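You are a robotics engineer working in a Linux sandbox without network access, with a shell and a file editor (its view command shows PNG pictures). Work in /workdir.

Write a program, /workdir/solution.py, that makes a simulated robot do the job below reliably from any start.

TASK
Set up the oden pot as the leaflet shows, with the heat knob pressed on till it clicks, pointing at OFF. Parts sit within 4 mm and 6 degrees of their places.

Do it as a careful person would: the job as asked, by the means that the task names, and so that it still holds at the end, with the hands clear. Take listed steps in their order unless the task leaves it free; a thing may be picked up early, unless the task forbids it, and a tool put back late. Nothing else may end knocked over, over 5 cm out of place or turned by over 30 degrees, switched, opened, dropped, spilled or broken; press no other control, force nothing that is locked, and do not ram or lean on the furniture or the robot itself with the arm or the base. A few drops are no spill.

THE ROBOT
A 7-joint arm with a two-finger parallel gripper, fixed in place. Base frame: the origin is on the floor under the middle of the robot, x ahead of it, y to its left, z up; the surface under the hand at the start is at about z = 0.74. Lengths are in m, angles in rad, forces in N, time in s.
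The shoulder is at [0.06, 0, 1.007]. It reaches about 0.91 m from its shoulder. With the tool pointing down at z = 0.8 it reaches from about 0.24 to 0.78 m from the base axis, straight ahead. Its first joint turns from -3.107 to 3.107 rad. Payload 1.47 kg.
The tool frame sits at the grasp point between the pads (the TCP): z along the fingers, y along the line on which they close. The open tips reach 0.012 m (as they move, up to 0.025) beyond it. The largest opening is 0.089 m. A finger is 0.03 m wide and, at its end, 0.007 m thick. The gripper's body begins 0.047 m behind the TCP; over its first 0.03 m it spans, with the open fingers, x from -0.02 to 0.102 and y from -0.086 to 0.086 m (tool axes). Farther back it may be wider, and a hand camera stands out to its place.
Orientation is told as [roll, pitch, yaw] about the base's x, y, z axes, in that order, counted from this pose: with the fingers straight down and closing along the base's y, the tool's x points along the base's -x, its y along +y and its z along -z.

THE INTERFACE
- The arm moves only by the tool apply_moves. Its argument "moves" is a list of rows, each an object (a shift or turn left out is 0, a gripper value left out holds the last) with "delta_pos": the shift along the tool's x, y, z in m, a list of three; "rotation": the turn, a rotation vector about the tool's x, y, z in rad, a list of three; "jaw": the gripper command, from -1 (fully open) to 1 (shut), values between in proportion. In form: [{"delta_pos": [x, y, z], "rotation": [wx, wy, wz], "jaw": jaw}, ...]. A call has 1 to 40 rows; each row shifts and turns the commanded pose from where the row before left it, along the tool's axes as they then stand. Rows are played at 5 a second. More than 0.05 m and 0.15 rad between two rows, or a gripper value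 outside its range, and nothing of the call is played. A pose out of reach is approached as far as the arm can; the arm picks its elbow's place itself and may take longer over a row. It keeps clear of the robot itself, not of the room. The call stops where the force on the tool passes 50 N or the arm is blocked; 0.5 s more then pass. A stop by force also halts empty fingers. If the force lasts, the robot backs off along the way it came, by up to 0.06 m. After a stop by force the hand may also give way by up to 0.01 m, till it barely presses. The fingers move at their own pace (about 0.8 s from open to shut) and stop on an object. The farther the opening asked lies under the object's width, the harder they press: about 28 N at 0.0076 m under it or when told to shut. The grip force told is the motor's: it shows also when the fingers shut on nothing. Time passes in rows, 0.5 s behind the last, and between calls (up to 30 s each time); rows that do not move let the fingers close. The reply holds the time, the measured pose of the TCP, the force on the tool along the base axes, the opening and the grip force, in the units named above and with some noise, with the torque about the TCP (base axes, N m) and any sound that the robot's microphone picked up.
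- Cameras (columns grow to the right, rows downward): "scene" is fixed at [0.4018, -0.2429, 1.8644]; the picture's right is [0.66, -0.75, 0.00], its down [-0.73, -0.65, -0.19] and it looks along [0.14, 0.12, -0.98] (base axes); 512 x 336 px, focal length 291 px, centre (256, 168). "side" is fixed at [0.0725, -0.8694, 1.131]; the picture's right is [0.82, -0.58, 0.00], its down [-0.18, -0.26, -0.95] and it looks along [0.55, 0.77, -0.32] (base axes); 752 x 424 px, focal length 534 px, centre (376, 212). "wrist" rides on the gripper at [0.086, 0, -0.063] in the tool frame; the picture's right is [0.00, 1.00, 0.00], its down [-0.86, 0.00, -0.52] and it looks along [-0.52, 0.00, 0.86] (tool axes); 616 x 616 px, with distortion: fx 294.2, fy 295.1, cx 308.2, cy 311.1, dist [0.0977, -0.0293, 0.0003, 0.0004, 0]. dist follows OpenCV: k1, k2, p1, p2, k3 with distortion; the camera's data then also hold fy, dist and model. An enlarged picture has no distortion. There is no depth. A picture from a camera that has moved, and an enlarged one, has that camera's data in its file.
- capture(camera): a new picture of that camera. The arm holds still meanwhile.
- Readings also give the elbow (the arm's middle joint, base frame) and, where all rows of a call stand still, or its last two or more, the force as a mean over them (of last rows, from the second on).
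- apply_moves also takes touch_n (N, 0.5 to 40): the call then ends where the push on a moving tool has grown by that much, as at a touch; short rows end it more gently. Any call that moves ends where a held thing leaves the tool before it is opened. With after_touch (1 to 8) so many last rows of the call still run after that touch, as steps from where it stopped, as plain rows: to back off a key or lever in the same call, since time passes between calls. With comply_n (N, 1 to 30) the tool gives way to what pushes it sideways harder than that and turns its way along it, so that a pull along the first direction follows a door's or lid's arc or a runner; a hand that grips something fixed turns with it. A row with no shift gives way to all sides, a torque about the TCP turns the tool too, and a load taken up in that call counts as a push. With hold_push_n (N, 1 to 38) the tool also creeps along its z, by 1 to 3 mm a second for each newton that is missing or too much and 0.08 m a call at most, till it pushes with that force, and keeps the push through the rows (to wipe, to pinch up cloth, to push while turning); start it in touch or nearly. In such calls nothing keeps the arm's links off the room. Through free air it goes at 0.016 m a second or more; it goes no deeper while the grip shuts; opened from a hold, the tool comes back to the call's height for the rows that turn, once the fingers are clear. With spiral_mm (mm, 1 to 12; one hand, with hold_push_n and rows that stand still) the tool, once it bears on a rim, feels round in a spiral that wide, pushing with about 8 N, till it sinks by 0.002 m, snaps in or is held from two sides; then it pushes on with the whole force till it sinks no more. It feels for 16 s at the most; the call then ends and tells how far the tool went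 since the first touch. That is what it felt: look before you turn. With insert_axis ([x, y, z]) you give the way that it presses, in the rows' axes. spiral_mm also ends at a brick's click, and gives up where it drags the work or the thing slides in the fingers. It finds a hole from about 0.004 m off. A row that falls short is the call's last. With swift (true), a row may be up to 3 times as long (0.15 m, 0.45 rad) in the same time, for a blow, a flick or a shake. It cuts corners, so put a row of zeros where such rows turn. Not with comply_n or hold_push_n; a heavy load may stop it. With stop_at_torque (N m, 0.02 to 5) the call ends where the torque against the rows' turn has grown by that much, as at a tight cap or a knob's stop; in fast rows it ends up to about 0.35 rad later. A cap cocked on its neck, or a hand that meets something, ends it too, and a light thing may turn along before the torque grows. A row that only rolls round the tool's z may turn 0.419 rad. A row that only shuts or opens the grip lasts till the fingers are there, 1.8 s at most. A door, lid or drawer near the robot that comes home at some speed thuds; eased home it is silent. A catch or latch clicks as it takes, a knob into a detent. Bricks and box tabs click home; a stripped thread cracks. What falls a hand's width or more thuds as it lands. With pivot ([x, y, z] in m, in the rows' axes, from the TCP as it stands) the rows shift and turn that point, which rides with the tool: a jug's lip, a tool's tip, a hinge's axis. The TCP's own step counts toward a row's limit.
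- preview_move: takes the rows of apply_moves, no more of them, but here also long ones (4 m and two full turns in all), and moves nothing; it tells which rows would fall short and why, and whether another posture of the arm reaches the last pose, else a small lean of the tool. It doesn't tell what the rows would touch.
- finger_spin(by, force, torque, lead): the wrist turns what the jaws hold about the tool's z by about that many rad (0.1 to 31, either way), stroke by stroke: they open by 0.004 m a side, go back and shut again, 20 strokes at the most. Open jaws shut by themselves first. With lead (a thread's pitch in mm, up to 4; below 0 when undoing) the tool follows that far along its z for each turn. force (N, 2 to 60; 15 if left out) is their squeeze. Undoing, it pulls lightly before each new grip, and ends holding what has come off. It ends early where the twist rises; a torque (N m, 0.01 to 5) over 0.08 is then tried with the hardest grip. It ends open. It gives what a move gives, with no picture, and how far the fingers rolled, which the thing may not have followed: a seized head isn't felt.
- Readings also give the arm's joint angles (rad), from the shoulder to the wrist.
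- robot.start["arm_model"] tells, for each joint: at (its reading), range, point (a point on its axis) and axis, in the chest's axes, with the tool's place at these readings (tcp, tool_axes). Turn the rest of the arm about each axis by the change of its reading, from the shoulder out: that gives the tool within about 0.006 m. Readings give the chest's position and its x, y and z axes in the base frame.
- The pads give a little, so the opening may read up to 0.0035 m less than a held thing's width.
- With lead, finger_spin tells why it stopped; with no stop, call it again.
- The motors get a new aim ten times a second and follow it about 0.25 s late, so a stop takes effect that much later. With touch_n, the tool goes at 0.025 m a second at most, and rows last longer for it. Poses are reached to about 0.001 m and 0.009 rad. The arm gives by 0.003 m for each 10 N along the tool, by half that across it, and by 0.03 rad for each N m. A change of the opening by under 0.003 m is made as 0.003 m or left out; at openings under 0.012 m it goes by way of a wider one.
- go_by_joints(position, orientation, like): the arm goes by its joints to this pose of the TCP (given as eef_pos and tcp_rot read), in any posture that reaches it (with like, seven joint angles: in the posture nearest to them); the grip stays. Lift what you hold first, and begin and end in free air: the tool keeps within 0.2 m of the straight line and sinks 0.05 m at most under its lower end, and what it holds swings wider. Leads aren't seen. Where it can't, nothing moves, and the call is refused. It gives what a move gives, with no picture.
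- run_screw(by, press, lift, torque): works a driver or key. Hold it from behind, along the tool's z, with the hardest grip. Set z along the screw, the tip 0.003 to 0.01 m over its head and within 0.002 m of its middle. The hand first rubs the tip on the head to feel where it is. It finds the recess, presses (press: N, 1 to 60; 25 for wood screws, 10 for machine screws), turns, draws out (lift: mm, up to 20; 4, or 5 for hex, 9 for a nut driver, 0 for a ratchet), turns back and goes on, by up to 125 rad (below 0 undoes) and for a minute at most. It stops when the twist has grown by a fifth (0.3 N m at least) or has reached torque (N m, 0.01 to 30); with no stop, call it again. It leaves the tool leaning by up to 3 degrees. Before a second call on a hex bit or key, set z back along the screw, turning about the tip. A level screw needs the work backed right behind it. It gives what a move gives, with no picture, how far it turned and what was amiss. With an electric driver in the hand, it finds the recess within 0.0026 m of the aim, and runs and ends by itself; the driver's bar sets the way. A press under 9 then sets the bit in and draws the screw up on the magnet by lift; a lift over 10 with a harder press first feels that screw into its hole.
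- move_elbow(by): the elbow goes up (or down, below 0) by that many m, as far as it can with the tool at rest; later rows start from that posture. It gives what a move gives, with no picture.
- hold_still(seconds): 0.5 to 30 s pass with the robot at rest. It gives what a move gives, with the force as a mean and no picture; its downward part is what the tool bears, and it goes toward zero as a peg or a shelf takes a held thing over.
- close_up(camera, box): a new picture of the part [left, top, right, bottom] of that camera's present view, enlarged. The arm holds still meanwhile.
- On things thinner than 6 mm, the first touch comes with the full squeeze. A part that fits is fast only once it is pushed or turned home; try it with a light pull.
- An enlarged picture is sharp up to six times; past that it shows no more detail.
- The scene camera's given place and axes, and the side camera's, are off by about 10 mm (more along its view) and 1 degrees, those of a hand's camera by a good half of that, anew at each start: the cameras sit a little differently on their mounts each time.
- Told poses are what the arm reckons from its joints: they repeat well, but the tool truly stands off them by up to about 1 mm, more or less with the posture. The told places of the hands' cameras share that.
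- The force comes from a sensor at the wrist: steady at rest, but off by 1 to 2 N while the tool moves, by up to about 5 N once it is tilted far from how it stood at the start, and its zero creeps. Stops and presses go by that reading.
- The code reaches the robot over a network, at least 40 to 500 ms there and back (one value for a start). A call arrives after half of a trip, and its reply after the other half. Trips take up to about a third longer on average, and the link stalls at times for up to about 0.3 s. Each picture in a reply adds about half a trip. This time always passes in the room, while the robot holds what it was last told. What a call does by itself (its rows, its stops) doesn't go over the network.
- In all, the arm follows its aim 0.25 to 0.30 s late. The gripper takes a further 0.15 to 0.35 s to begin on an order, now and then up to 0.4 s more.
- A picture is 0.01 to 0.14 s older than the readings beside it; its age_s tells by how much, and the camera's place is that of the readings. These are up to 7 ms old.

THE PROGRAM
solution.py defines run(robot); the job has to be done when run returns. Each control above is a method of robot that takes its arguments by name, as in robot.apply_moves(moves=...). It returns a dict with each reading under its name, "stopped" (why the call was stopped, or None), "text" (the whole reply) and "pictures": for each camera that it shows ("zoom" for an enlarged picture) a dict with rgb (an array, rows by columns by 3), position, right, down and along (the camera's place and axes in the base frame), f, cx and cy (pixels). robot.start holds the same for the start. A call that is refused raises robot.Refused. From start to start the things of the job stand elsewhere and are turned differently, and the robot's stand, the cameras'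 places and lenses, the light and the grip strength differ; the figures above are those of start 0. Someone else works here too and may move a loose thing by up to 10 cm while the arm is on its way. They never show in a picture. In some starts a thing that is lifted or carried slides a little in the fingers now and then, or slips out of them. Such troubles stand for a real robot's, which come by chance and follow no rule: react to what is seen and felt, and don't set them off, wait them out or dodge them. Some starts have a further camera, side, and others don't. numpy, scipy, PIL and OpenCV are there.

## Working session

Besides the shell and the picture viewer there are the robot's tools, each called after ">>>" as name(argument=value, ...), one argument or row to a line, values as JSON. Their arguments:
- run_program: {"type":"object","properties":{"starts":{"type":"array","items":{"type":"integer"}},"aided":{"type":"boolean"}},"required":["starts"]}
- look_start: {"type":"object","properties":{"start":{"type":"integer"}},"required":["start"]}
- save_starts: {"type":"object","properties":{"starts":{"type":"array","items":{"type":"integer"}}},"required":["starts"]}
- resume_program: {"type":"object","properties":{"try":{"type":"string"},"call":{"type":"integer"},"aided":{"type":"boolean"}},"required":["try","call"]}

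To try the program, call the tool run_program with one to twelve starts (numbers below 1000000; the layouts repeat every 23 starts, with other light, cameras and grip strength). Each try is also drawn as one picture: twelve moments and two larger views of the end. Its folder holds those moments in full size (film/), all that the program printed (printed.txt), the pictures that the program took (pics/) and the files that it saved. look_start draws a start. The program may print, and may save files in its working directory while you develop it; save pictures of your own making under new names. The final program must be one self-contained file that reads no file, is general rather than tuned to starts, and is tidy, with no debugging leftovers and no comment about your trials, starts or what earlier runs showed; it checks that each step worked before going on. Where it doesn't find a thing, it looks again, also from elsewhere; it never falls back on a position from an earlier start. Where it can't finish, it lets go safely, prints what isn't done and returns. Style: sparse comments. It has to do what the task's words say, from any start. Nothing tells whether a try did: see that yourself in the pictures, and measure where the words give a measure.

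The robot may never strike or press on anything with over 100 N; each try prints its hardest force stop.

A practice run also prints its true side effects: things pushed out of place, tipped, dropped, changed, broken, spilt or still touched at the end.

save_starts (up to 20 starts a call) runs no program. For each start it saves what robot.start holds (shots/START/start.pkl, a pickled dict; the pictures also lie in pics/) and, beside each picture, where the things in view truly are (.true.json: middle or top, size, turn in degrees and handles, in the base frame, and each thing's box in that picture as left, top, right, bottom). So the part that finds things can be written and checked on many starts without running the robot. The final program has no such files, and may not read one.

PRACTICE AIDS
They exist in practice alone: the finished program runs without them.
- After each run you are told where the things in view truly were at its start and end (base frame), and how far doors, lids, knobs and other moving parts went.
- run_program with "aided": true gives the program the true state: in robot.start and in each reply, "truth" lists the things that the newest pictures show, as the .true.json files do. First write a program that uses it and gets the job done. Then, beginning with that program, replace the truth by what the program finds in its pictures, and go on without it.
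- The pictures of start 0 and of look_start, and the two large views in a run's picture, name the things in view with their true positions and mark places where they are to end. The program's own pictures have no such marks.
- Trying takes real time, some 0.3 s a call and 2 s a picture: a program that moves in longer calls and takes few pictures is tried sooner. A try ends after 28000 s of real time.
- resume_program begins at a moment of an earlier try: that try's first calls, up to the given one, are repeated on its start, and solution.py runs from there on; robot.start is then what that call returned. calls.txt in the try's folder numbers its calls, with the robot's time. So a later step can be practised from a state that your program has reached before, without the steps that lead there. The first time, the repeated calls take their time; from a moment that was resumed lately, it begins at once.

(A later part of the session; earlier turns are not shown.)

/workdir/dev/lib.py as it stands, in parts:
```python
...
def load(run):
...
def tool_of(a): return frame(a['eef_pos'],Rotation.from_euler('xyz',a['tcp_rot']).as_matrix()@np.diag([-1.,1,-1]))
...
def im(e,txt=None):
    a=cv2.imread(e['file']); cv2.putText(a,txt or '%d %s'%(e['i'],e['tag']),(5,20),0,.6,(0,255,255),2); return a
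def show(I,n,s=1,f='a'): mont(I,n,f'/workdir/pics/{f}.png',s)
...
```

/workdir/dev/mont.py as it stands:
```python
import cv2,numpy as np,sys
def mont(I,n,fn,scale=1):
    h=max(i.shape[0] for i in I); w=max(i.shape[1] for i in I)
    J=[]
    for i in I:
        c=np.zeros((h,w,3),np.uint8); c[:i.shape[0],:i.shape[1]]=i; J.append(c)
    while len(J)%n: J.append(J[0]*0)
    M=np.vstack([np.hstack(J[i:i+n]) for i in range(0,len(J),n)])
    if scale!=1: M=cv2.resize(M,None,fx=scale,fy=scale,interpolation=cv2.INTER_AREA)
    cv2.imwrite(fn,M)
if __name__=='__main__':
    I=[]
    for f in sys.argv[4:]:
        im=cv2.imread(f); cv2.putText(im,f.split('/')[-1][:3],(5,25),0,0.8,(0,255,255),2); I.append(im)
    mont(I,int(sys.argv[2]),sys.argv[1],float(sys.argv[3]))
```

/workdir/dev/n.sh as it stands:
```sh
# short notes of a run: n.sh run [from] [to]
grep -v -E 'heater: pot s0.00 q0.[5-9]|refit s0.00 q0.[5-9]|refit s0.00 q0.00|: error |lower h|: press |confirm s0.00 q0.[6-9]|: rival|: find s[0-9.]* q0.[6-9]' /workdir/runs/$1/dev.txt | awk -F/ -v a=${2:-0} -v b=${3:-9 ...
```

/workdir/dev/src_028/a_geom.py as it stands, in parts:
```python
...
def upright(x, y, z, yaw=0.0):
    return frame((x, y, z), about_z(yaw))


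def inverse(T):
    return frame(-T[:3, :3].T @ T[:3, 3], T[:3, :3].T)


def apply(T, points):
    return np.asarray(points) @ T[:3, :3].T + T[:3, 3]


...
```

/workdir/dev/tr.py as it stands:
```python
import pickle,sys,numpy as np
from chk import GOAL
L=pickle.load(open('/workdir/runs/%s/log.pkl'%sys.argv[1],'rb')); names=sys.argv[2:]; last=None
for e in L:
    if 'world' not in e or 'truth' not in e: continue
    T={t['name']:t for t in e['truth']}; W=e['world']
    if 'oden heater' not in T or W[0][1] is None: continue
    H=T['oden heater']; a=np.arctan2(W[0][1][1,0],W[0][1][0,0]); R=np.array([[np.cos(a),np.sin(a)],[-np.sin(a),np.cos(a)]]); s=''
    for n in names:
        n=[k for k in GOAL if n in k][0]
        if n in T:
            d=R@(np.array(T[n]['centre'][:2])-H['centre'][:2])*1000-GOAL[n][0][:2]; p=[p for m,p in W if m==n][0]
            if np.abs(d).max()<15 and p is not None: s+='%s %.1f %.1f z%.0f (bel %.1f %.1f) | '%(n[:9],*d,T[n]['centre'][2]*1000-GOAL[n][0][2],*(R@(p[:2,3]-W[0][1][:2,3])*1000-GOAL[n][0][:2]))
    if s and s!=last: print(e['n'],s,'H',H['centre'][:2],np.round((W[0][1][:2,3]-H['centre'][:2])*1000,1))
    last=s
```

>>> run_program(
  starts=[230,231,232,236,237,238],
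  aided=true,
)

```text
start 230: the program ran to its end; ended at 641 s after 418 calls; force stops 0; side effects: none; picture: runs/029_start230/film.png
truly, at the start (base frame, m): oden heater middle [0.483, -0.03, 0.781], turned 85.0 degrees; inner pan middle [0.429, 0.282, 0.775], turned -74.0 degrees; long divider middle [0.676, 0.324, 0.778], turned -77.0 degrees; short divider middle [0.606, 0.307, 0.778], turned -77.0 degrees; short divider middle [0.641, 0.316, 0.778], turned -77.0 degrees; tofu basket middle [0.606, -0.497, 0.768], turned -110.0 degrees; pierced lid middle [0.447, -0.307, 0.758], turned 62.0 degrees; plain lid middle [0.667, -0.28, 0.758], turned 180.0 degrees; sake warmer middle [0.726, 0.077, 0.802], turned 61.0 degrees; mustard pot middle [0.718, -0.478, 0.767], turned 167.0 degrees; heat knob middle [0.412, -0.455, 0.75], turned -60.0 degrees
truly, at the end (base frame, m): oden heater middle [0.483, -0.03, 0.781], turned 84.0 degrees; inner pan middle [0.482, -0.061, 0.799], turned 84.0 degrees; long divider middle [0.483, -0.061, 0.796], turned 85.0 degrees; short divider middle [0.48, -0.097, 0.796], turned 174.0 degrees; short divider middle [0.487, -0.025, 0.796], turned 174.0 degrees; tofu basket middle [0.529, 0.008, 0.796], turned 85.0 degrees; pierced lid middle [0.476, -0.116, 0.847], turned 84.0 degrees; plain lid middle [0.487, -0.006, 0.847], turned -95.0 degrees; sake warmer middle [0.436, -0.129, 0.83], turned 27.0 degrees; mustard pot middle [0.453, 0.093, 0.837], turned 119.0 degrees; heat knob middle [0.54, 0.084, 0.821], turned 82.0 degrees
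real 565 cpu 64 calls 418 MB 384

start 231: the program ran to its end; ended at 685 s after 407 calls; force stops 0; side effects: none; picture: runs/029_start231/film.png
truly, at the start (base frame, m): oden heater middle [0.477, -0.058, 0.781], turned -171.0 degrees; inner pan middle [0.448, 0.254, 0.775], turned 148.0 degrees; long divider middle [0.704, 0.202, 0.778], turned -95.0 degrees; short divider middle [0.632, 0.209, 0.778], turned -95.0 degrees; short divider middle [0.668, 0.206, 0.778], turned -95.0 degrees; tofu basket middle [0.405, -0.477, 0.768], turned -35.0 degrees; pierced lid middle [0.393, -0.318, 0.758], turned 11.0 degrees; plain lid middle [0.667, -0.342, 0.758], turned -21.0 degrees; sake warmer middle [0.695, -0.11, 0.802], turned 95.0 degrees; mustard pot middle [0.693, -0.572, 0.767], turned 155.0 degrees; heat knob middle [0.613, -0.555, 0.75], turned 86.0 degrees
truly, at the end (base frame, m): oden heater middle [0.477, -0.058, 0.781], turned -171.0 degrees; inner pan middle [0.509, -0.054, 0.799], turned -171.0 degrees; long divider middle [0.51, -0.054, 0.796], turned -171.0 degrees; short divider middle [0.545, -0.048, 0.796], turned 99.0 degrees; short divider middle [0.474, -0.06, 0.796], turned 99.0 degrees; tofu basket middle [0.432, -0.027, 0.796], turned 9.0 degrees; pierced lid middle [0.565, -0.046, 0.847], turned -171.0 degrees; plain lid middle [0.453, -0.063, 0.847], turned 8.0 degrees; sake warmer middle [0.587, -0.082, 0.83], turned 91.0 degrees; mustard pot middle [0.366, -0.118, 0.837], turned 69.0 degrees; heat knob middle [0.353, -0.032, 0.821], turned -172.0 degrees
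real 571 cpu 68 calls 407 MB 386

start 232: the program ran to its end; ended at 662 s after 396 calls; force stops 0; side effects: none; picture: runs/029_start232/film.png
truly, at the start (base frame, m): oden heater middle [0.376, -0.037, 0.781], turned 61.0 degrees; inner pan middle [0.422, 0.324, 0.775], turned 99.0 degrees; long divider middle [0.662, 0.095, 0.778], turned -71.0 degrees; short divider middle [0.594, 0.072, 0.778], turned -71.0 degrees; short divider middle [0.628, 0.083, 0.778], turned -71.0 degrees; tofu basket middle [0.528, -0.424, 0.768], turned -92.0 degrees; pierced lid middle [0.366, -0.348, 0.758], turned 123.0 degrees; plain lid middle [0.695, -0.354, 0.758], turned 155.0 degrees; sake warmer middle [0.602, -0.102, 0.802], turned 159.0 degrees; mustard pot middle [0.673, -0.193, 0.767], turned -170.0 degrees; heat knob middle [0.483, -0.516, 0.75], turned 48.0 degrees
truly, at the end (base frame, m): oden heater middle [0.374, -0.037, 0.781], turned 62.0 degrees; inner pan middle [0.361, -0.065, 0.799], turned 62.0 degrees; long divider middle [0.362, -0.065, 0.796], turned -118.0 degrees; short divider middle [0.345, -0.097, 0.796], turned 152.0 degrees; short divider middle [0.378, -0.033, 0.796], turned -28.0 degrees; tofu basket middle [0.431, -0.019, 0.796], turned 62.0 degrees; pierced lid middle [0.333, -0.115, 0.847], turned 62.0 degrees; plain lid middle [0.387, -0.015, 0.847], turned -118.0 degrees; sake warmer middle [0.292, -0.111, 0.83], turned 13.0 degrees; mustard pot middle [0.394, 0.088, 0.837], turned -122.0 degrees; heat knob middle [0.47, 0.047, 0.821], turned 61.0 degrees; divider stand middle [0.626, 0.083, 0.752], turned -71.0 degrees
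real 1004 cpu 489 calls 396 MB 385

start 236: the program ran to its end; ended at 555 s after 338 calls; force stops 0; side effects: none; picture: runs/029_start236/film.png
truly, at the start (base frame, m): oden heater middle [0.504, -0.062, 0.781], turned -9.0 degrees; inner pan middle [0.434, 0.267, 0.775], turned -22.0 degrees; long divider middle [0.739, 0.216, 0.778], turned -73.0 degrees; short divider middle [0.67, 0.195, 0.778], turned -73.0 degrees; short divider middle [0.705, 0.206, 0.778], turned -73.0 degrees; tofu basket middle [0.379, -0.504, 0.768], turned 105.0 degrees; pierced lid middle [0.345, -0.298, 0.758], turned 106.0 degrees; plain lid middle [0.605, -0.376, 0.758], turned -35.0 degrees; sake warmer middle [0.771, -0.353, 0.802], turned 97.0 degrees; mustard pot middle [0.593, -0.566, 0.767], turned -82.0 degrees; heat knob middle [0.474, -0.524, 0.75], turned 67.0 degrees; divider stand middle [0.703, 0.205, 0.752], turned -73.0 degrees
truly, at the end (base frame, m): oden heater middle [0.504, -0.062, 0.781], turned -9.0 degrees; inner pan middle [0.473, -0.06, 0.799], turned -9.0 degrees; long divider middle [0.474, -0.059, 0.796], turned 171.0 degrees; short divider middle [0.438, -0.054, 0.796], turned -99.0 degrees; short divider middle [0.509, -0.065, 0.796], turned -99.0 degrees; tofu basket middle [0.54, -0.1, 0.796], turned 171.0 degrees; pierced lid middle [0.345, -0.298, 0.758], turned 106.0 degrees; plain lid middle [0.605, -0.376, 0.758], turned -35.0 degrees; sake warmer middle [0.771, -0.353, 0.802], turned 97.0 degrees; mustard pot middle [0.593, -0.566, 0.767], turned -82.0 degrees; heat knob middle [0.614, -0.126, 0.821], turned -9.0 degrees; leaflet middle [0.905, -0.049, 0.873], turned -88.0 degrees; divider stand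 middle [0.702, 0.205, 0.752], turned -73.0 degrees
real 511 cpu 101 calls 338 MB 399; 232/58 tofu basket: TROUBLE it slipped out of the fingers; 256/67 tofu basket: TROUBLE the hand cannot get at it; 283/76 tofu basket: TROUBLE the hand cannot get at it; 309/85 tofu basket: TROUBLE the hand cannot get at it; 335/94 tofu basket: TROUBLE the hand cannot get at it; not done (the tofu basket would not go into its place): tofu

start 237: the program ran to its end; ended at 565 s after 386 calls; force stops 0; side effects: none; picture: runs/029_start237/film.png
truly, at the start (base frame, m): oden heater middle [0.505, 0.008, 0.781], turned 80.0 degrees; inner pan middle [0.425, 0.366, 0.775], turned 83.0 degrees; long divider middle [0.72, 0.316, 0.778], turned -56.0 degrees; short divider middle [0.66, 0.275, 0.778], turned -56.0 degrees; short divider middle [0.69, 0.295, 0.778], turned -56.0 degrees; tofu basket middle [0.351, -0.225, 0.768], turned 88.0 degrees; pierced lid middle [0.506, -0.282, 0.758], turned 3.0 degrees; plain lid middle [0.662, -0.301, 0.758], turned -10.0 degrees; sake warmer middle [0.693, -0.09, 0.802], turned -144.0 degrees; mustard pot middle [0.78, -0.489, 0.767], turned 35.0 degrees; heat knob middle [0.511, -0.518, 0.75], turned 175.0 degrees
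truly, at the end (base frame, m): oden heater middle [0.505, 0.008, 0.781], turned 80.0 degrees; inner pan middle [0.501, -0.023, 0.799], turned 80.0 degrees; long divider middle [0.501, -0.023, 0.796], turned 81.0 degrees; short divider middle [0.494, -0.058, 0.796], turned -10.0 degrees; short divider middle [0.507, 0.013, 0.796], turned -10.0 degrees; tofu basket middle [0.552, 0.043, 0.796], turned 80.0 degrees; pierced lid middle [0.492, -0.078, 0.847], turned 80.0 degrees; plain lid middle [0.51, 0.033, 0.847], turned 80.0 degrees; sake warmer middle [0.451, -0.088, 0.83], turned -139.0 degrees; mustard pot middle [0.485, 0.132, 0.837], turned 150.0 degrees; heat knob middle [0.57, 0.118, 0.821], turned 80.0 degrees; leaflet middle [0.859, -0.025, 0.873], turned -88.0 degrees
real 493 cpu 69 calls 386 MB 385; 218/59 tofu basket: TROUBLE it has been moved

start 238: the program ran to its end; ended at 823 s after 486 calls; force stops 0; side effects: none; picture: runs/029_start238/film.png
truly, at the start (base frame, m): oden heater middle [0.531, -0.038, 0.781], turned -160.0 degrees; inner pan middle [0.455, 0.245, 0.775], turned 8.0 degrees; long divider middle [0.737, 0.215, 0.778], turned -90.0 degrees; short divider middle [0.665, 0.214, 0.778], turned -90.0 degrees; short divider middle [0.701, 0.214, 0.778], turned -90.0 degrees; tofu basket middle [0.591, -0.468, 0.768], turned -145.0 degrees; pierced lid middle [0.534, -0.33, 0.758], turned 112.0 degrees; plain lid middle [0.808, -0.394, 0.758], turned 100.0 degrees; sake warmer middle [0.696, -0.228, 0.802], turned 6.0 degrees; mustard pot middle [0.699, -0.531, 0.767], turned -82.0 degrees; heat knob middle [0.349, -0.397, 0.75], turned 73.0 degrees
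truly, at the end (base frame, m): oden heater middle [0.531, -0.038, 0.781], turned -160.0 degrees; inner pan middle [0.56, -0.029, 0.799], turned 20.0 degrees; long divider middle [0.56, -0.029, 0.796], turned -160.0 degrees; short divider middle [0.593, -0.017, 0.796], turned 110.0 degrees; short divider middle [0.527, -0.042, 0.796], turned 110.0 degrees; tofu basket middle [0.479, -0.016, 0.796], turned -159.0 degrees; pierced lid middle [0.614, -0.009, 0.847], turned -160.0 degrees; plain lid middle [0.508, -0.046, 0.847], turned -160.0 degrees; sake warmer middle [0.643, -0.041, 0.83], turned 27.0 degrees; mustard pot middle [0.434, -0.118, 0.837], turned -5.0 degrees; heat knob middle [0.404, -0.036, 0.821], turned -160.0 degrees
real 672 cpu 89 calls 486 MB 377; 314/80 pierced lid: TROUBLE it slipped out of the fingers
```

```bash
cd /workdir/dev; python chk.py 029; python er.py 029; sh n.sh 029_start236 205 400
```

```text
029_start230 FAIL(10) ['short divider d4 z0 y0 t0'] worst (4.0, 'short divider') (2.0, 'heat knob') snap maxF 22
     101/28 inner pan: spiral [-0.49 -1.93 56.05] t: 180.6 eef_pos: [0.5592, -0.07, 0.8929] tcp_rot: [-0.002, 0.003, 1.445] force: [-0.3, -4.5, 0.9] mean f
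     128/28 inner pan: spiral [-0.5 -0.4 12.05] t: 227.4 eef_pos: [0.5587, -0.0704, 0.8489] tcp_rot: [0.03, -0.036, 1.45] force: [0.6, 1.2, -0.1] mean forc
     151/31 inner pan: true up [0.53 1.45] 0.6
     342/76 inner pan: refit s0.00 q0.67 moved [ 1.5 -0.8 0. ] err [ 3.4 -0.5 -0. ] y0.6 t0/0 <<<
     362/81 inner pan: refit s0.00 q0.87 moved [ 1.9 -1.8 0. ] err [ 4.6 -3.1 -0. ] y0.7 t0/0 <<<
     372/83 inner pan: refit s0.00 q0.35 moved [-0.3 0.2 -0. ] err [ 4.9 -1.9 -0. ] y0.7 t0/0 <<<
     373/84 sake warmer: true up [-0.91 1.36] -0.0
     388/87 inner pan: refit s0.00 q0.38 moved [-0.5 0.2 0. ] err [ 4.8 -2.3 -0. ] y0.5 t0/0 <<<
     407/92 inner pan: refit s0.00 q0.00 moved [0. 0. 0.] err [ 4.2 -1.7 -0. ] y0.8 t0/0 <<<
     416/94 inner pan: refit s0.00 q0.33 moved [-0.6 0. 0. ] err [ 4.9 -2.2 -0. ] y0.4 t0/0 <<<
029_start231 OK worst (2.5, 'long divider') (1.0, 'plain lid') snap maxF 26
      !! 208 apply_moves None stopped in row 5: it sank and bears again, or is held from two sides; the commanded pose is now the measured one
     208/51 short divider: spiral [-0.45 2.82 3.05] t: 374.1 eef_pos: [0.55, -0.0754, 0.8254] tcp_rot: [0.021, -0.056, 1.723] force: [-0.6, -0.3, 0.6] mean
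     309/75 plain lid: true up [-1.53 0.41] -0.3
     360/88 mustard pot: fetch [ 0. 0. nan 15. 46. 66. 0. 0. 0.] [ 0.84 -0.73 0.78 0. -0.7 -0. ] -> [ 0.65 -0.78 0.78 0.2 -0.67 0.29]
     405/96 inner pan: refit s0.00 q0.43 moved [-1.2 -1.8 0. ] err [ 0.2 -3. 0. ] y0.1 t0/0 <<<
029_start232 OK worst (2.8, 'tofu basket') (1.0, 'heat knob') snap maxF 31
     60/18 heat knob: spiral [-5.23 1.64 0.01] t: 123.5 eef_pos: [0.4688, 0.0471, 0.8411] tcp_rot: [-0.019, 0.042, 2.745] force: [12.2, 1.6, 1.0] mean forc
     239/61 pierced lid: push [ 0.02 -0. 0. ] from [ 0.38 -1.03 0.77 0. 0. 0.82] False
     252/63 pierced lid: push [ 0.03 -0.03 0. ] from [ 0.4 -0.83 0.77 0. 0. -1.63] False
     348/83 inner pan: refit s0.00 q0.72 moved [ 1.6 -0.6 0. ] err [ 4.1 -2.6 -0. ] y-0.1 t0/0 <<<
     349/84 sake warmer: true up [2. 0.87] -0.0
     364/87 inner pan: refit s0.00 q0.56 moved [ 0.1 0.2 -0. ] err [ 4.1 -2.3 -0. ] y-0.1 t0/0 <<<
     385/92 inner pan: refit s0.00 q0.00 moved [0. 0. 0.] err [ 3.2 -2.4 0. ] y-0.3 t0/0 <<<
     394/94 inner pan: refit s0.00 q0.61 moved [ 0.1 0.2 -0. ] err [ 4.3 -2. 0. ] y-0.2 t0/0 <<<
029_start236 FAIL(10) ['tofu basket d8 z0 y0 t0', 'pierced lid d260 z-89 y115 t0', 'plain lid d319 z-89 y-26 t0', 'sake warmer d502 z-28 y0 t0', 'mustard pot d528 z-70 y0 t0'] worst (528.0, 'mustard pot') (115.0, 'pierced lid') snap maxF 23
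     104/30 oden heater: pot s0.00 q0.71 moved [ 0. -0.1 -0. ] err [-0.4 -3. -0. ] y0.0 t0/0 <<<
      !! 114 apply_moves None stopped in row 5: it sank and bears again, or is held from two sides; the commanded pose is now the measured one
     114/30 inner pan: spiral [ 0.37 2.83 -0.05] t: 177.5 eef_pos: [0.4611, -0.135, 0.8368] tcp_rot: [-0.009, -0.012, 2.993] force: [-0.4, -0.6, -2.3] mean
     181/47 short divider: check free 0.92 s0.00 q0.96 moved [ 0.5 -1.1 -1. ] err [ 0.4 -3.1 -0.5] y-0.1 t0/0 <<<
     232/58 tofu basket: TROUBLE it slipped out of the fingers
     244/61 tofu basket: find s1.58 q0.49 err [ 2.7 2.9 -27.5] y-0.0 t0/0 <<<
     244/61 tofu basket: find fallen s2.71 q0.88 err [-0.5 -1.8 0. ] y0.1 t0/0
     256/67 tofu basket: measure free s3.00 q0.74 moved [-0.5 2. 1.3] err [-0.5 -0.3 1.3] y-0.3 t1/0
     256/67 tofu basket: TROUBLE the hand cannot get at it
     271/70 tofu basket: find s1.91 q0.62 err [ -5.5 -26. -27.5] y-2.5 t0/0 <<<
     271/70 tofu basket: find fallen s2.93 q0.91 err [-0.1 -1.7 0. ] y-0.1 t0/0
     283/76 tofu basket: measure free s2.97 q0.77 moved [-0.7 0.6 0.6] err [-0.7 -0.9 0.6] y0.1 t1/0
     283/76 tofu basket: TROUBLE the hand cannot get at it
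     294/79 tofu basket: find s1.90 q0.59 err [ -1.9 -1.7 -27.5] y-0.0 t0/0 <<<
     294/79 tofu basket: find fallen s2.85 q0.88 err [-0.3 -1.8 0. ] y-0.3 t0/0
     309/85 tofu basket: measure free s2.72 q0.72 moved [-0.3 1.3 0. ] err [-0.6 -0.5 0. ] y-0.1 t0/0
     309/85 tofu basket: TROUBLE the hand cannot get at it
     320/88 tofu basket: find s1.78 q0.57 err [ -4.5 -1.3 -27.5] y0.2 t0/0 <<<
     320/88 tofu basket: find fallen s2.41 q0.82 err [-0.3 -1.9 0. ] y-0.3 t0/0
     335/94 tofu basket: measure free s3.06 q0.77 moved [0.1 5.8 0.5] err [-0.3 1.7 0.4] y-0.2 t5/0
     335/94 tofu basket: TROUBLE the hand cannot get at it
     not done (the tofu basket would not go into its place): tofu basket, pierced lid, plain lid, sake warmer, mustard pot
029_start237 OK worst (2.8, 'sake warmer') (1.0, 'long divider') snap maxF 26
     151/42 divider stand: doubted
     189/52 short divider: rival s0.45 q0.76 moved [-8.9 12.4 0. ] err [-8.2 13. 0.1] y1.1 t0/0 <<<
     218/59 tofu basket: confirm s0.00 q0.09 moved [ 0. -0.1 -0. ] err [ 16.9 -72.7 0.5] y-1.7 t0/0 <<<
     218/59 tofu basket: TROUBLE it has been moved
     332/89 mustard pot: fetch [ 0. 0. nan 15. 46. 66. 0. 0. 0.] [ 0.86 -0.6 0.78 0. -0.8 -0. ] -> [ 0.65 -0.6 0.78 0.2 -0.78 0.25]
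029_start238 OK worst (2.4, 'short divider') (1.0, 'tofu basket') snap maxF 23
      !! 66 apply_moves None stopped in row 5: it sank and bears again, or is held from two sides; the commanded pose is now the measured one
     66/20 heat knob: spiral [-0.4 -0.82 0.86] t: 130.4 eef_pos: [0.4033, -0.0356, 0.8409] tcp_rot: [0.003, -0.033, -2.386] force: [-0.6, 0.2, 1.0] mean fo
     165/46 long divider: measure free s1.78 q0.76 moved [-0.6 -0.8 1.2] err [-1.3 -0.4 1.6] y-0.1 t2/0
      !! 190 apply_moves None stopped in row 5: it sank and bears again, or is held from two sides; the commanded pose is now the measured one
     190/50 short divider: spiral [-0.02 -1.35 4.55] t: 339.6 eef_pos: [0.516, -0.0148, 0.8269] tcp_rot: [0.0, 0.063, 1.918] force: [-0.3, 0.8, 0.1] mean f
     253/66 short divider: measure free s1.21 q0.62 moved [-0.8 -2. -1.7] err [-1.5 0. -0.5] y0.5 t0/0
     282/73 tofu basket: true up [-1.6 -1.82] 0.2
      !! 314 apply_moves None stopped in row 4: the held thing left the tool; the commanded pose is now the measured one
     314/80 pierced lid: TROUBLE it slipped out of the fingers
     325/83 pierced lid: find fallen s4.17 q0.89 err [-1.7 1.2 0. ] y0.4 t0/0
     358/92 plain lid: fetch [ 0. 0. 1.57 17. 12. 70. 0.9 0.5 0. ] [ 0.83 -0.48 0.79 -0.19 -0.57 -0.32] -> [ 0.65 -0.59 0.79 -0.33 -0.5 -0.59]
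     435/110 mustard pot: fetch [ 0. 0. nan 15. 46. 66. 0. 0. 0.] [ 0.82 -0.69 0.78 -0. -0.5 0. ] -> [ 0.65 -0.66 0.78 0.12 -0.49 0.24]
             heat knob    inner pan    long divide  tofu basket  pierced lid  plain lid    sake warmer  mustard pot 
029/230  true  -0.2 -1.2     0.0 -1.9     0.1 -2.9     0.8 -2.9     1.0 -1.0    -1.0 -1.8     0.7 -1.7     0.7 -0.7  
         bel   -0.0  0.3    -2.5 -5.8    -0.5 -1.4    -0.0 -2.3    -0.0 -1.2    -1.2 -0.7    -0.3 -0.5     0.6  0.0  
029/231  true  -0.2  1.0    -1.2  0.7    -2.2  0.9    -1.3  2.1    -1.5  1.1    -0.8  1.4    -1.7  0.6    -0.4  1.0  
         bel    0.2  0.2     0.0  2.1    -1.7  2.1    -1.4  1.3    -2.2 -0.0    -1.2  0.5    -2.3 -0.1     0.1  0.3  
029/232  true   0.2 -0.4     0.2 -1.6     0.6 -2.5     1.3 -2.5    -0.8 -0.3     0.2 -1.2    -0.2 -1.6     0.8 -1.1  
         bel    0.1  0.4    -0.2 -5.1    -0.0 -1.1     0.3 -1.7    -1.7  0.1    -0.2 -0.8    -1.5 -0.1     0.5 -0.3  
029/237  true   0.6 -0.0    -0.2 -1.4    -0.2 -1.4     1.3 -0.9     0.3 -2.0     0.2 -0.6    -0.3 -2.7    -0.3 -0.9  
         bel    0.1  0.0    -0.6 -1.0    -0.1 -0.3    -0.4 -0.1    -0.6 -1.2    -0.2  0.4    -1.0 -1.4    -0.4 -0.2  
029/238  true  -0.3 -0.3     0.7  1.5     0.7  1.5     0.0  0.9    -0.6  1.1    -1.0 -0.4    -0.6  1.8    -0.5 -0.0  
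         bel   -0.2 -0.2    -0.7  2.5     0.1  1.0    -0.1 -0.6    -0.4  1.3    -0.6  0.5    -1.5 -0.1    -0.8 -0.0  
mean true [ 0.  -0.2 -0.1 -0.5 -0.2 -0.9  0.4 -0.6 -0.3 -0.2 -0.5 -0.5 -0.4 -0.7  0.1 -0.3]
mean diff [ 0.1  0.3 -0.7 -0.9 -0.2  1.  -0.8 -0.  -0.7  0.  -0.2  0.5 -0.9  0.3 -0.1  0.3]
sd diff [0.3 0.8 1.3 2.3 0.5 0.7 0.6 1.  0.5 0.7 0.3 0.7 0.2 1.4 0.3 0.6]
211/54 short divider: check free 0.59 q0.63 moved [-0. 0.1 -1.3] err [ 0.1 -0.8 -0.5] y-0.1 t0/0
216/56 tofu basket: measure s2.34 q0.79 moved [-0.9 2.7 -0. ] err [-1.1 -0.8 0.5] y0.4 t0/0
216/56 tofu basket: final [ 0. 0. 1.57 36. 4. 22. 0. 0. 0. ] [ 0.6 -1.01 0.8 -0. -0. -0.29] -> [ 0.49 -0.23 0.83 -0. -0. 0.07]
232/58 tofu basket: TROUBLE it slipped out of the fingers
244/61 tofu basket: find s1.58 q0.49 err [ 2.7 2.9 -27.5] y-0.0 t0/0 <<<
244/61 tofu basket: find fallen s2.71 q0.88 err [-0.5 -1.8 0. ] y0.1 t0/0
256/67 tofu basket: measure free s3.00 q0.74 moved [-0.5 2. 1.3] err [-0.5 -0.3 1.3] y-0.3 t1/0
256/67 tofu basket: TROUBLE the hand cannot get at it
264/68 oden heater: unwind [ 0.68 0.23 -1. 1.31 0.2 1.71 -0.14]
271/70 tofu basket: find fallen s2.93 q0.91 err [-0.1 -1.7 0. ] y-0.1 t0/0
283/76 tofu basket: measure free s2.97 q0.77 moved [-0.7 0.6 0.6] err [-0.7 -0.9 0.6] y0.1 t1/0
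283/76 tofu basket: TROUBLE the hand cannot get at it
294/79 tofu basket: find s1.90 q0.59 err [ -1.9 -1.7 -27.5] y-0.0 t0/0 <<<
294/79 tofu basket: find fallen s2.85 q0.88 err [-0.3 -1.8 0. ] y-0.3 t0/0
296/79 oden heater: unwind [ 0.86 0.27 -1.14 1.31 0.24 1.71 -0.17]
309/85 tofu basket: measure free s2.72 q0.72 moved [-0.3 1.3 0. ] err [-0.6 -0.5 0. ] y-0.1 t0/0
309/85 tofu basket: TROUBLE the hand cannot get at it
320/88 tofu basket: find s1.78 q0.57 err [ -4.5 -1.3 -27.5] y0.2 t0/0 <<<
320/88 tofu basket: find fallen s2.41 q0.82 err [-0.3 -1.9 0. ] y-0.3 t0/0
326/90 oden heater: unwind [ 0.66 0.2 -0.89 1.32 0.15 1.69 -0.11]
335/94 tofu basket: measure free s3.06 q0.77 moved [0.1 5.8 0.5] err [-0.3 1.7 0.4] y-0.2 t5/0
335/94 tofu basket: TROUBLE the hand cannot get at it
```

```bash
cd /workdir/dev; python tr.py 029_start230 pan long | cut -c1-110 | head -16; sh n.sh 029_start230 85 175; sh n.sh 029_start232 228 300
```

```text
94 inner pan -0.2 -10.1 z43 (bel -0.7 -0.6) |  H [0.483, -0.03] [1.2 0.9]
149 inner pan -1.1 0.2 z0 (bel 1.6 2.7) |  H [0.483, -0.03] [ 1.1 -0.3]
156 inner pan -1.1 0.0 z0 (bel -1.5 0.4) |  H [0.483, -0.03] [1.5 0.8]
166 inner pan 0.0 -1.9 z0 (bel -0.6 0.1) |  H [0.483, -0.03] [1.5 0.8]
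172 inner pan 0.0 -1.9 z0 (bel -0.5 -0.7) |  H [0.483, -0.03] [1.5 0.9]
187 inner pan 0.0 -1.9 z0 (bel -0.5 -0.7) | long divi 0.1 -2.9 z87 (bel -1.2 -0.9) |  H [0.483, -0.03] [1.5 0.
199 inner pan 0.0 -1.9 z0 (bel -0.6 -1.4) | long divi 0.0 -1.9 z0 (bel -1.4 -1.8) |  H [0.483, -0.03] [0.6 1.5
205 inner pan 0.0 -1.9 z0 (bel -0.3 -1.3) | long divi 0.0 -1.9 z0 (bel -0.5 -1.4) |  H [0.483, -0.03] [1.5 0.7
228 inner pan 0.0 -1.9 z0 (bel -0.0 -1.6) | long divi 0.1 -2.9 z0 (bel -0.5 -1.4) |  H [0.483, -0.03] [0.9 0.5
234 inner pan 0.0 -1.9 z0 (bel -0.6 -1.3) | long divi 0.1 -2.9 z0 (bel -0.5 -1.4) |  H [0.483, -0.03] [1.5 0.6
256 inner pan 0.0 -1.9 z0 (bel 0.5 -1.0) | long divi 0.1 -2.9 z0 (bel -0.5 -1.4) |  H [0.483, -0.03] [ 1.5 -0.
262 inner pan 0.0 -1.9 z0 (bel -0.5 -1.4) | long divi 0.1 -2.9 z0 (bel -0.5 -1.4) |  H [0.483, -0.03] [1.5 0.8
284 inner pan 0.0 -1.9 z0 (bel -0.4 -1.5) | long divi 0.1 -2.9 z0 (bel -0.5 -1.4) |  H [0.483, -0.03] [1.2 0.7
290 inner pan 0.0 -1.9 z0 (bel -0.5 -1.4) | long divi 0.1 -2.9 z0 (bel -0.5 -1.4) |  H [0.483, -0.03] [1.6 0.7
314 inner pan 0.0 -1.7 z0 (bel -0.5 -1.1) | long divi 0.1 -2.7 z0 (bel -0.5 -1.4) |  H [0.483, -0.03] [1. 1.]
319 inner pan 0.0 -1.9 z0 (bel -0.6 -1.4) | long divi 0.1 -2.9 z0 (bel -0.5 -1.4) |  H [0.483, -0.03] [1.7 0.9
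100/28 inner pan: lowered h 56.6
101/28 inner pan: spiral [-0.49 -1.93 56.05] t: 180.6 eef_pos: [0.5592, -0.07, 0.8929] tcp_rot: [-0.002, 0.003, 1.445] force: [-0.3, -4.5, 0.9] mean force: [-0.47, 0
127/28 inner pan: lowered h 56.1
128/28 inner pan: spiral [-0.5 -0.4 12.05] t: 227.4 eef_pos: [0.5587, -0.0704, 0.8489] tcp_rot: [0.03, -0.036, 1.45] force: [0.6, 1.2, -0.1] mean force: [-0.07, -1.7
143/28 inner pan: lowered h 9.4
151/31 inner pan: check free 0.86 q0.87 moved [ 2.2 -2.2 -10.9] err [1.1 0.5 0. ] y0.1 t0/0
151/31 inner pan: true up [0.53 1.45] 0.6
168/35 inner pan: check free 0.85 q0.86 moved [ 0.8 0.1 -0.8] err [0.3 0.5 0. ] y0.4 t0/0
173/37 long divider: measure s1.43 q0.61 moved [-0. 0.4 0. ] err [-0.5 0.8 -0.1] y0.6 t4/4
173/37 long divider: final [ 0. 0. 1.57 30. 3. 15. 0. 0. 0. ] [0.69 0.49 0.8 0. 0. 1.32] -> [ 0.43 -0.14 0.82 -0. -0. -1.53]
234/59 tofu basket: check free 0.80 q0.82 moved [ 0.9 0.4 -0.1] err [ 0.2 -0.4 0. ] y-0.0 t0/0
239/61 pierced lid: measure s3.00 q0.95 moved [-0.7 0.8 0. ] err [ 0.3 -0.3 0. ] y-0.3 t0/0
239/61 pierced lid: push [ 0.02 -0. 0. ] from [ 0.38 -1.03 0.77 0. 0. 0.82] False
252/63 pierced lid: measure s2.97 q0.96 moved [-10.6 -1.7 -0. ] err [0.6 0.2 0. ] y-0.2 t0/0
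252/63 pierced lid: push [ 0.03 -0.03 0. ] from [ 0.4 -0.83 0.77 0. 0. -1.63] False
265/65 pierced lid: measure s2.99 q0.96 moved [-0.3 1.5 0. ] err [ 0.4 -0.4 0. ] y0.3 t0/0
265/65 pierced lid: final [15. 0. 1.57 17. 12. 35. 0. 0. 0. ] [ 0.49 -0.84 0.79 -0.01 -0.3 -0.04] -> [ 0.3 -0.32 0.87 -0.3 0.05 -1.74]
278/67 pierced lid: hold q0.87 moved [0.7 0.1 0.6] err [ 0.8 0.6 -0. ] y-0.2 t0/0
281/67 pierced lid: lowered h 0.0
288/70 pierced lid: check free 0.95 q0.94 moved [-0.4 -0.6 -0.1] err [ 0.5 -0.7 0. ] y-0.3 t0/0
294/72 plain lid: measure s2.91 q0.96 moved [-1. 0.5 0. ] err [ 0.7 -0.4 0. ] y0.4 t0/0
294/72 plain lid: final [15. 0. 1.57 17. 12. 35. 0. 0. 0. ] [ 0.71 -0.51 0.78 0. 0. 0.08] -> [ 0.32 -0.09 0.87 -0. -0. 1.17]
```

```bash
cd /workdir/dev; cat > t18.py <<'E'
from lib import *
np.set_printoptions(precision=1,suppress=True,linewidth=200)
name=sys.argv[1]
for d in sorted(sum([glob.glob('/workdir/runs/%s*'%a) for a in sys.argv[2:]],[])):
    L=pickle.load(open(d+'/log.pkl','rb')); rel=None; w=1
    for e in L:
        if 'width' in e:
            if e['width']>w+.004 and pf>5 and w>.001: rel=tool_of(prev); F=prev['force']
            w=e['width']; pf=e['finger_force']; prev=e
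        if e['call']=='capture': tr=e.get('truth',[])
        for n in e.get('notes',[]):
            if n[1]==name and n[0].startswith('check free') and rel is not None:
                p=n[3][2]; t=[t for t in tr if t['name']==name]
                flat=upright(*rel[:3,3],np.arctan2(rel[1,0],rel[0,0])); tip=rel[:3,3]+rel[:3,2]*.014; flat[:3,3]=tip
                a=(inverse(flat)@p)[:2,3]*1000; b=apply(inverse(flat),t[0]['centre'])[:2]*1000 if t else None
                print(d.split('/')[-1].ljust(14),e['n'],'bel',a,'true',b,'tilt %.2f roll %.3f'%(rel[2,0],rel[2,1]),'F',F)
E
python t18.py 'inner pan' 015 017 019 020 028 029;  python t18.py 'tofu basket' 015 017 019 020 028 029
```

```text
017_start11    112 bel [-0.2 77.1] true [-0.6 79.1] tilt -0.01 roll -0.014 F [-1.3, 0.0, -1.9]
017_start12    113 bel [ -0.  -77.8] true [  0.4 -78.4] tilt 0.00 roll 0.003 F [-0.1, 0.2, -2.7]
017_start13    118 bel [  0.5 -78.5] true [  0.9 -78. ] tilt 0.00 roll 0.007 F [0.2, -0.1, -2.9]
017_start6     111 bel [-0.  79.9] true [-0.6 78.9] tilt 0.00 roll -0.005 F [-0.2, 0.1, -2.0]
019_start14    113 bel [  0.4 -77.8] true [  0.  -78.3] tilt -0.00 roll 0.010 F [0.1, 0.1, -3.9]
019_start15    128 bel [ -0.  -78.9] true [  0.1 -79.6] tilt 0.00 roll 0.005 F [-0.5, 0.4, -2.5]
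020_start16    195 bel [  0.5 -76.8] true [  0.5 -78.5] tilt 0.00 roll 0.016 F [0.5, -0.3, -3.9]
020_start17    175 bel [ -0.3 -78.5] true [  0.6 -78.7] tilt -0.00 roll 0.012 F [0.7, 0.2, -2.5]
020_start18    139 bel [-0.2 78.4] true [ 0.2 79.3] tilt 0.00 roll -0.007 F [0.0, -0.2, -2.2]
020_start19    139 bel [  0.5 -79.9] true [  0.9 -77.9] tilt 0.01 roll 0.007 F [-1.0, 0.7, -2.2]
028_start230   153 bel [ -0.9 -77.3] true [ -0.2 -78.5] tilt -0.00 roll 0.016 F [-0.4, 0.2, -0.6]
028_start231   111 bel [ 1.3 77.3] true [ 0.5 78.3] tilt 0.00 roll -0.007 F [0.5, -0.1, -2.8]
028_start232   124 bel [ 0.8 77.6] true [ 1.  78.7] tilt -0.00 roll -0.007 F [0.3, 0.2, -2.6]
028_start233   107 bel [ -1.6 -79.5] true [ -1.1 -78.8] tilt 0.00 roll 0.010 F [-0.3, 0.2, -2.4]
028_start234   142 bel [ -0.2 -77.2] true [ -1.3 -78. ] tilt -0.01 roll 0.005 F [-0.3, -0.5, -1.7]
028_start235   151 bel [  1.4 -78.2] true [  0.6 -78.2] tilt -0.00 roll 0.002 F [0.0, -0.5, -2.8]
029_start230   151 bel [  0.8 -77.2] true [  1.3 -78.2] tilt -0.02 roll 0.018 F [0.4, 0.3, -2.2]
029_start230   168 bel [-0.1 79.6] true [ 0.4 79.4] tilt 0.00 roll -0.003 F [-1.1, -0.5, -0.1]
029_start231   114 bel [ 0.5 77.6] true [-0.4 78.1] tilt -0.00 roll -0.012 F [-0.2, 0.1, -2.1]
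029_start232   118 bel [-0.4 78.2] true [-0.6 79.3] tilt -0.00 roll -0.005 F [-0.2, 0.3, -2.7]
029_start236   125 bel [-0.2 76.6] true [-0.1 78.9] tilt -0.01 roll -0.011 F [-0.5, -0.1, -2.6]
029_start237   116 bel [ -0.7 -78.8] true [ -0.5 -78.9] tilt -0.00 roll 0.011 F [-0.6, 0.6, -2.6]
029_start238   124 bel [ 0.8 79.2] true [ 2.2 77.9] tilt 0.00 roll -0.007 F [-0.5, 0.2, -2.9]
017_start11    246 bel [ 2.4 -1.3] true [2.  0.3] tilt 0.10 roll -0.003 F [-0.3, 0.6, 0.7]
017_start12    260 bel [1.3 0.6] true [ 1.2 -0.4] tilt -0.00 roll -0.002 F [-0.4, 0.6, -0.1]
017_start13    233 bel [ 0.5 -0.1] true [0.5 0.4] tilt -0.00 roll -0.002 F [-0.4, -0.6, -0.3]
017_start6     294 bel [ 0.4 -0.1] true [0.4 0.4] tilt -0.00 roll -0.005 F [0.3, 0.5, -0.1]
019_start14    471 bel [-0.1  0.7] true [ 0.1 -0.2] tilt 0.00 roll -0.000 F [0.3, 0.2, 0.4]
019_start15    387 bel [-1.8 -2.3] true [ 1.  -0.1] tilt 0.00 roll -0.002 F [0.2, -0.4, -0.3]
019_start15    437 bel [0.6 0.4] true [ 1.3 -0.4] tilt 0.00 roll 0.005 F [-0.1, -0.7, 0.0]
020_start18    708 bel [0.5 0. ] true [0.9 1.2] tilt 0.00 roll 0.000 F [0.0, -0.9, 1.4]
028_start231   238 bel [ 0.6 -0.5] true [-0.5 -0.1] tilt -0.00 roll 0.003 F [0.1, -0.1, 0.6]
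028_start232   273 bel [-0.3 -0.4] true [ 1.  -0.2] tilt 0.00 roll 0.004 F [0.3, -0.2, 0.1]
028_start233   500 bel [ 0.2 -0.8] true [ 0.9 -0.2] tilt -0.00 roll -0.002 F [-0.7, 0.7, 1.1]
028_start234   354 bel [ 0.5 -1.5] true [ 1.8 -0.2] tilt -0.00 roll -0.004 F [-0.4, -0.5, 1.5]
028_start235   326 bel [-0.  -0.5] true [-1.5 -0.2] tilt -0.00 roll -0.003 F [1.3, -0.6, 0.6]
029_start230   286 bel [ 3.2 -0.8] true [ 3.1 -0.2] tilt 0.30 roll 0.005 F [0.0, 0.7, -0.2]
029_start231   250 bel [-0.2 -0.6] true [-0.8 -0.1] tilt 0.00 roll -0.003 F [-0.2, 0.2, 0.4]
029_start232   234 bel [ 0.7 -0.7] true [ 0.9 -0.3] tilt -0.00 roll 0.002 F [0.4, 0.1, -0.7]
029_start237   248 bel [1.4 0.4] true [ 2.3 -0.5] tilt 0.20 roll 0.002 F [-0.5, 0.3, 0.3]
029_start238   282 bel [1.3 1.2] true [2.3 0. ] tilt -0.00 roll -0.002 F [0.2, 0.8, 1.2]
029_start238   299 bel [1.4 1. ] true [ 2.4 -1. ] tilt -0.00 roll 0.000 F [0.2, 1.1, 3.0]
```

```bash
cd /workdir/dev; rm -f ../pics/a.png; python - <<'E'
from lib import *
P=load('029_start230'); show([im(P[i]) for i in (27,28,32)],3,1)
L=pickle.load(open('/workdir/runs/029_start230/log.pkl','rb'))
for e in L[84:148]:
    if 'width' in e: print(e['n'],e['call'][:5],e['eef_pos'],e['force'],e['ft_torque'],e['width'],e['finger_force'])
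E
```

```text
86 apply [0.3541, 0.2618, 0.8598] [0.1, -0.1, -0.1] [0.02, 0.01, 0.0] 0.0248 0.0
87 apply [0.3539, 0.2613, 0.8148] [0.0, 0.1, -0.2] [-0.01, -0.01, 0.0] 0.0248 0.1
88 apply [0.3543, 0.2613, 0.8125] [-0.3, -0.1, 0.0] [0.0, -0.05, 0.0] 0.0248 0.1
89 apply [0.3541, 0.2612, 0.8124] [-1.2, -0.3, 0.0] [-0.14, -0.06, -0.09] 0.0027 25.4
90 apply [0.3541, 0.2616, 0.8277] [-0.2, -0.3, -4.2] [-0.06, 0.31, 0.0] 0.0032 26.1
91 apply [0.5373, 0.032, 0.9358] [-0.2, 0.1, -4.2] [0.19, -0.25, -0.01] 0.0032 25.6
92 apply [0.5598, -0.0676, 0.9046] [0.0, 0.1, -3.8] [-0.04, -0.28, 0.0] 0.0048 26.6
93 apply [0.56, -0.0676, 0.9045] [0.0, 0.2, -4.2] [-0.05, -0.28, 0.0] 0.0048 26.8
95 apply [0.56, -0.0676, 0.9045] [0.1, 0.1, -4.2] [-0.04, -0.26, 0.0] 0.0048 26.5
96 hold_ [0.56, -0.0676, 0.9045] [0.1, 0.2, -4.2] [-0.06, -0.27, 0.0] 0.0048 26.2
97 apply [0.5606, -0.0678, 0.8935] [-0.3, 0.3, -2.9] [0.17, -0.26, 0.03] 0.0048 26.4
98 apply [0.5609, -0.068, 0.8936] [-0.9, 0.0, -1.0] [0.0, -0.19, 0.0] 0.0048 26.4
99 hold_ [0.5609, -0.068, 0.8936] [-0.9, 0.1, -0.1] [0.03, -0.27, 0.0] 0.0048 26.6
100 apply [0.5602, -0.0678, 0.8934] [-0.6, 0.1, -2.8] [-0.22, -0.18, -0.05] 0.0048 26.8
101 apply [0.5592, -0.07, 0.8929] [-0.3, -4.5, 0.9] [0.07, -0.23, 0.42] 0.004 26.2
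102 apply [0.559, -0.0694, 0.8929] [-1.6, -4.3, 0.8] [-0.1, -0.26, 0.44] 0.004 25.9
103 hold_ [0.5592, -0.0691, 0.8929] [-1.2, -3.6, 1.0] [-0.29, -0.17, 0.41] 0.004 26.0
104 apply [0.5588, -0.0689, 0.8929] [-0.3, -2.5, -1.9] [0.0, -0.17, 0.4] 0.004 26.1
105 apply [0.559, -0.0683, 0.8929] [-2.1, -3.6, 0.2] [-0.22, -0.2, 0.6] 0.0044 27.0
106 hold_ [0.559, -0.0683, 0.8929] [-2.0, -3.7, 0.1] [-0.19, -0.17, 0.59] 0.0044 26.2
107 apply [0.5586, -0.0682, 0.893] [-0.8, -2.6, -1.4] [0.02, -0.26, 0.34] 0.004 25.5
108 apply [0.5589, -0.0682, 0.8929] [-2.5, -3.8, -0.2] [-0.17, -0.2, 0.56] 0.004 26.3
109 hold_ [0.5589, -0.0682, 0.8929] [-2.7, -3.8, -0.2] [-0.2, -0.24, 0.55] 0.004 25.6
110 apply [0.5598, -0.0683, 0.8932] [0.0, -2.9, -1.9] [0.0, -0.22, 0.38] 0.004 26.4
111 apply [0.5598, -0.0683, 0.893] [0.0, -3.7, -0.4] [-0.32, -0.23, 0.51] 0.004 26.1
112 hold_ [0.5598, -0.0683, 0.893] [0.1, -3.8, -0.9] [-0.35, -0.23, 0.48] 0.004 26.0
113 apply [0.5595, -0.0682, 0.8931] [-0.1, -2.8, -1.5] [0.0, -0.21, 0.36] 0.004 25.7
114 apply [0.5596, -0.0681, 0.8932] [-0.3, -4.1, -0.4] [-0.01, -0.24, 0.57] 0.004 26.3
115 hold_ [0.5596, -0.0681, 0.8932] [-0.1, -4.1, -0.5] [0.01, -0.2, 0.56] 0.004 26.1
116 apply [0.5594, -0.0681, 0.893] [-0.4, -2.8, -1.4] [0.02, -0.2, 0.41] 0.004 25.6
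117 apply [0.5594, -0.0679, 0.893] [0.1, -4.0, -0.5] [0.03, -0.21, 0.46] 0.004 25.9
118 hold_ [0.5594, -0.0679, 0.893] [0.1, -3.8, -0.6] [-0.01, -0.22, 0.47] 0.004 26.0
119 apply [0.5591, -0.0676, 0.893] [-0.7, -2.5, -0.9] [0.14, -0.21, 0.42] 0.004 26.2
120 apply [0.5591, -0.0676, 0.893] [-0.3, -4.1, -0.4] [-0.25, -0.23, 0.55] 0.004 25.7
121 hold_ [0.5591, -0.0676, 0.893] [-0.4, -4.3, -0.4] [-0.23, -0.24, 0.55] 0.004 26.2
122 apply [0.5589, -0.0675, 0.893] [-0.3, -2.8, -1.5] [-0.03, -0.22, 0.41] 0.004 25.9
123 apply [0.5589, -0.0675, 0.893] [-2.6, -2.6, 0.8] [-0.25, -0.16, 0.55] 0.004 25.6
124 hold_ [0.5589, -0.0675, 0.893] [-2.6, -2.8, 1.0] [-0.23, -0.16, 0.55] 0.004 26.3
125 apply [0.5592, -0.0673, 0.893] [-0.4, -2.9, -1.7] [0.01, -0.23, 0.39] 0.004 26.1
126 apply [0.5592, -0.0674, 0.8929] [-0.9, -3.0, -0.3] [-0.27, -0.25, 0.53] 0.004 25.3
127 hold_ [0.5592, -0.0674, 0.8929] [-0.5, -3.1, -0.3] [-0.23, -0.21, 0.53] 0.004 25.8
128 apply [0.5587, -0.0704, 0.8489] [0.6, 1.2, -0.1] [-0.31, -0.22, 0.56] 0.0032 25.1
129 apply [0.5586, -0.0705, 0.8491] [2.8, 2.1, -2.5] [-0.28, -0.21, 0.54] 0.0032 25.6
130 hold_ [0.5586, -0.0705, 0.8491] [2.6, 2.3, -2.1] [-0.3, -0.23, 0.54] 0.0032 24.9
131 apply [0.5585, -0.0704, 0.8486] [1.1, 2.3, -3.2] [-0.06, -0.22, 0.38] 0.0032 25.8
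132 apply [0.5583, -0.0701, 0.8483] [1.3, 3.0, -2.3] [-0.04, -0.17, 0.49] 0.0032 25.8
133 hold_ [0.5583, -0.0701, 0.8483] [1.1, 3.1, -2.3] [-0.05, -0.21, 0.49] 0.0032 25.3
134 apply [0.5584, -0.0697, 0.8467] [-0.1, 2.6, -4.5] [0.09, -0.22, 0.31] 0.0032 25.6
135 apply [0.5584, -0.0697, 0.8464] [-1.0, 4.7, -1.4] [0.11, -0.1, 0.19] 0.0032 25.6
136 hold_ [0.5584, -0.0696, 0.8463] [-0.8, 4.4, -1.9] [0.11, -0.12, 0.21] 0.0032 26.1
137 apply [0.5586, -0.0696, 0.8464] [0.2, 1.6, -2.7] [-0.09, -0.15, 0.11] 0.0032 25.6
138 apply [0.5586, -0.0695, 0.8463] [-1.0, 1.2, -1.1] [-0.14, -0.13, 0.08] 0.0032 25.4
139 hold_ [0.5586, -0.0695, 0.8463] [-0.8, 0.7, -0.9] [-0.13, -0.12, 0.07] 0.0032 25.2
140 apply [0.5582, -0.0695, 0.8463] [0.6, 1.2, -3.2] [-0.12, -0.15, 0.04] 0.0032 25.8
141 apply [0.5582, -0.0694, 0.8463] [0.0, 0.8, -1.0] [0.02, -0.07, 0.0] 0.0027 25.2
142 hold_ [0.5582, -0.0693, 0.8463] [-0.3, 0.5, -0.2] [0.08, -0.14, 0.0] 0.0027 25.5
143 apply [0.5581, -0.0694, 0.8463] [0.4, 0.3, -2.2] [0.06, -0.11, 0.04] 0.0032 25.3
144 apply [0.5585, -0.0695, 0.8462] [0.0, 0.1, -0.5] [-0.02, 0.0, 0.0] 0.0248 0.1
145 apply [0.5577, -0.0699, 0.8808] [-0.1, 0.2, -0.3] [-0.02, -0.01, -0.01] 0.0248 0.2
146 apply [0.5074, -0.0313, 1.1074] [0.0, 0.3, -0.1] [-0.04, 0.01, 0.0] 0.0248 0.1
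147 apply [0.5075, -0.0312, 1.1076] [0.1, 0.2, -0.2] [-0.02, 0.01, -0.01] 0.0248 0.0
148 apply [0.5115, -0.0323, 1.108] [0.2, 0.3, -0.5] [-0.04, 0.02, 0.0] 0.0248 0.0
```

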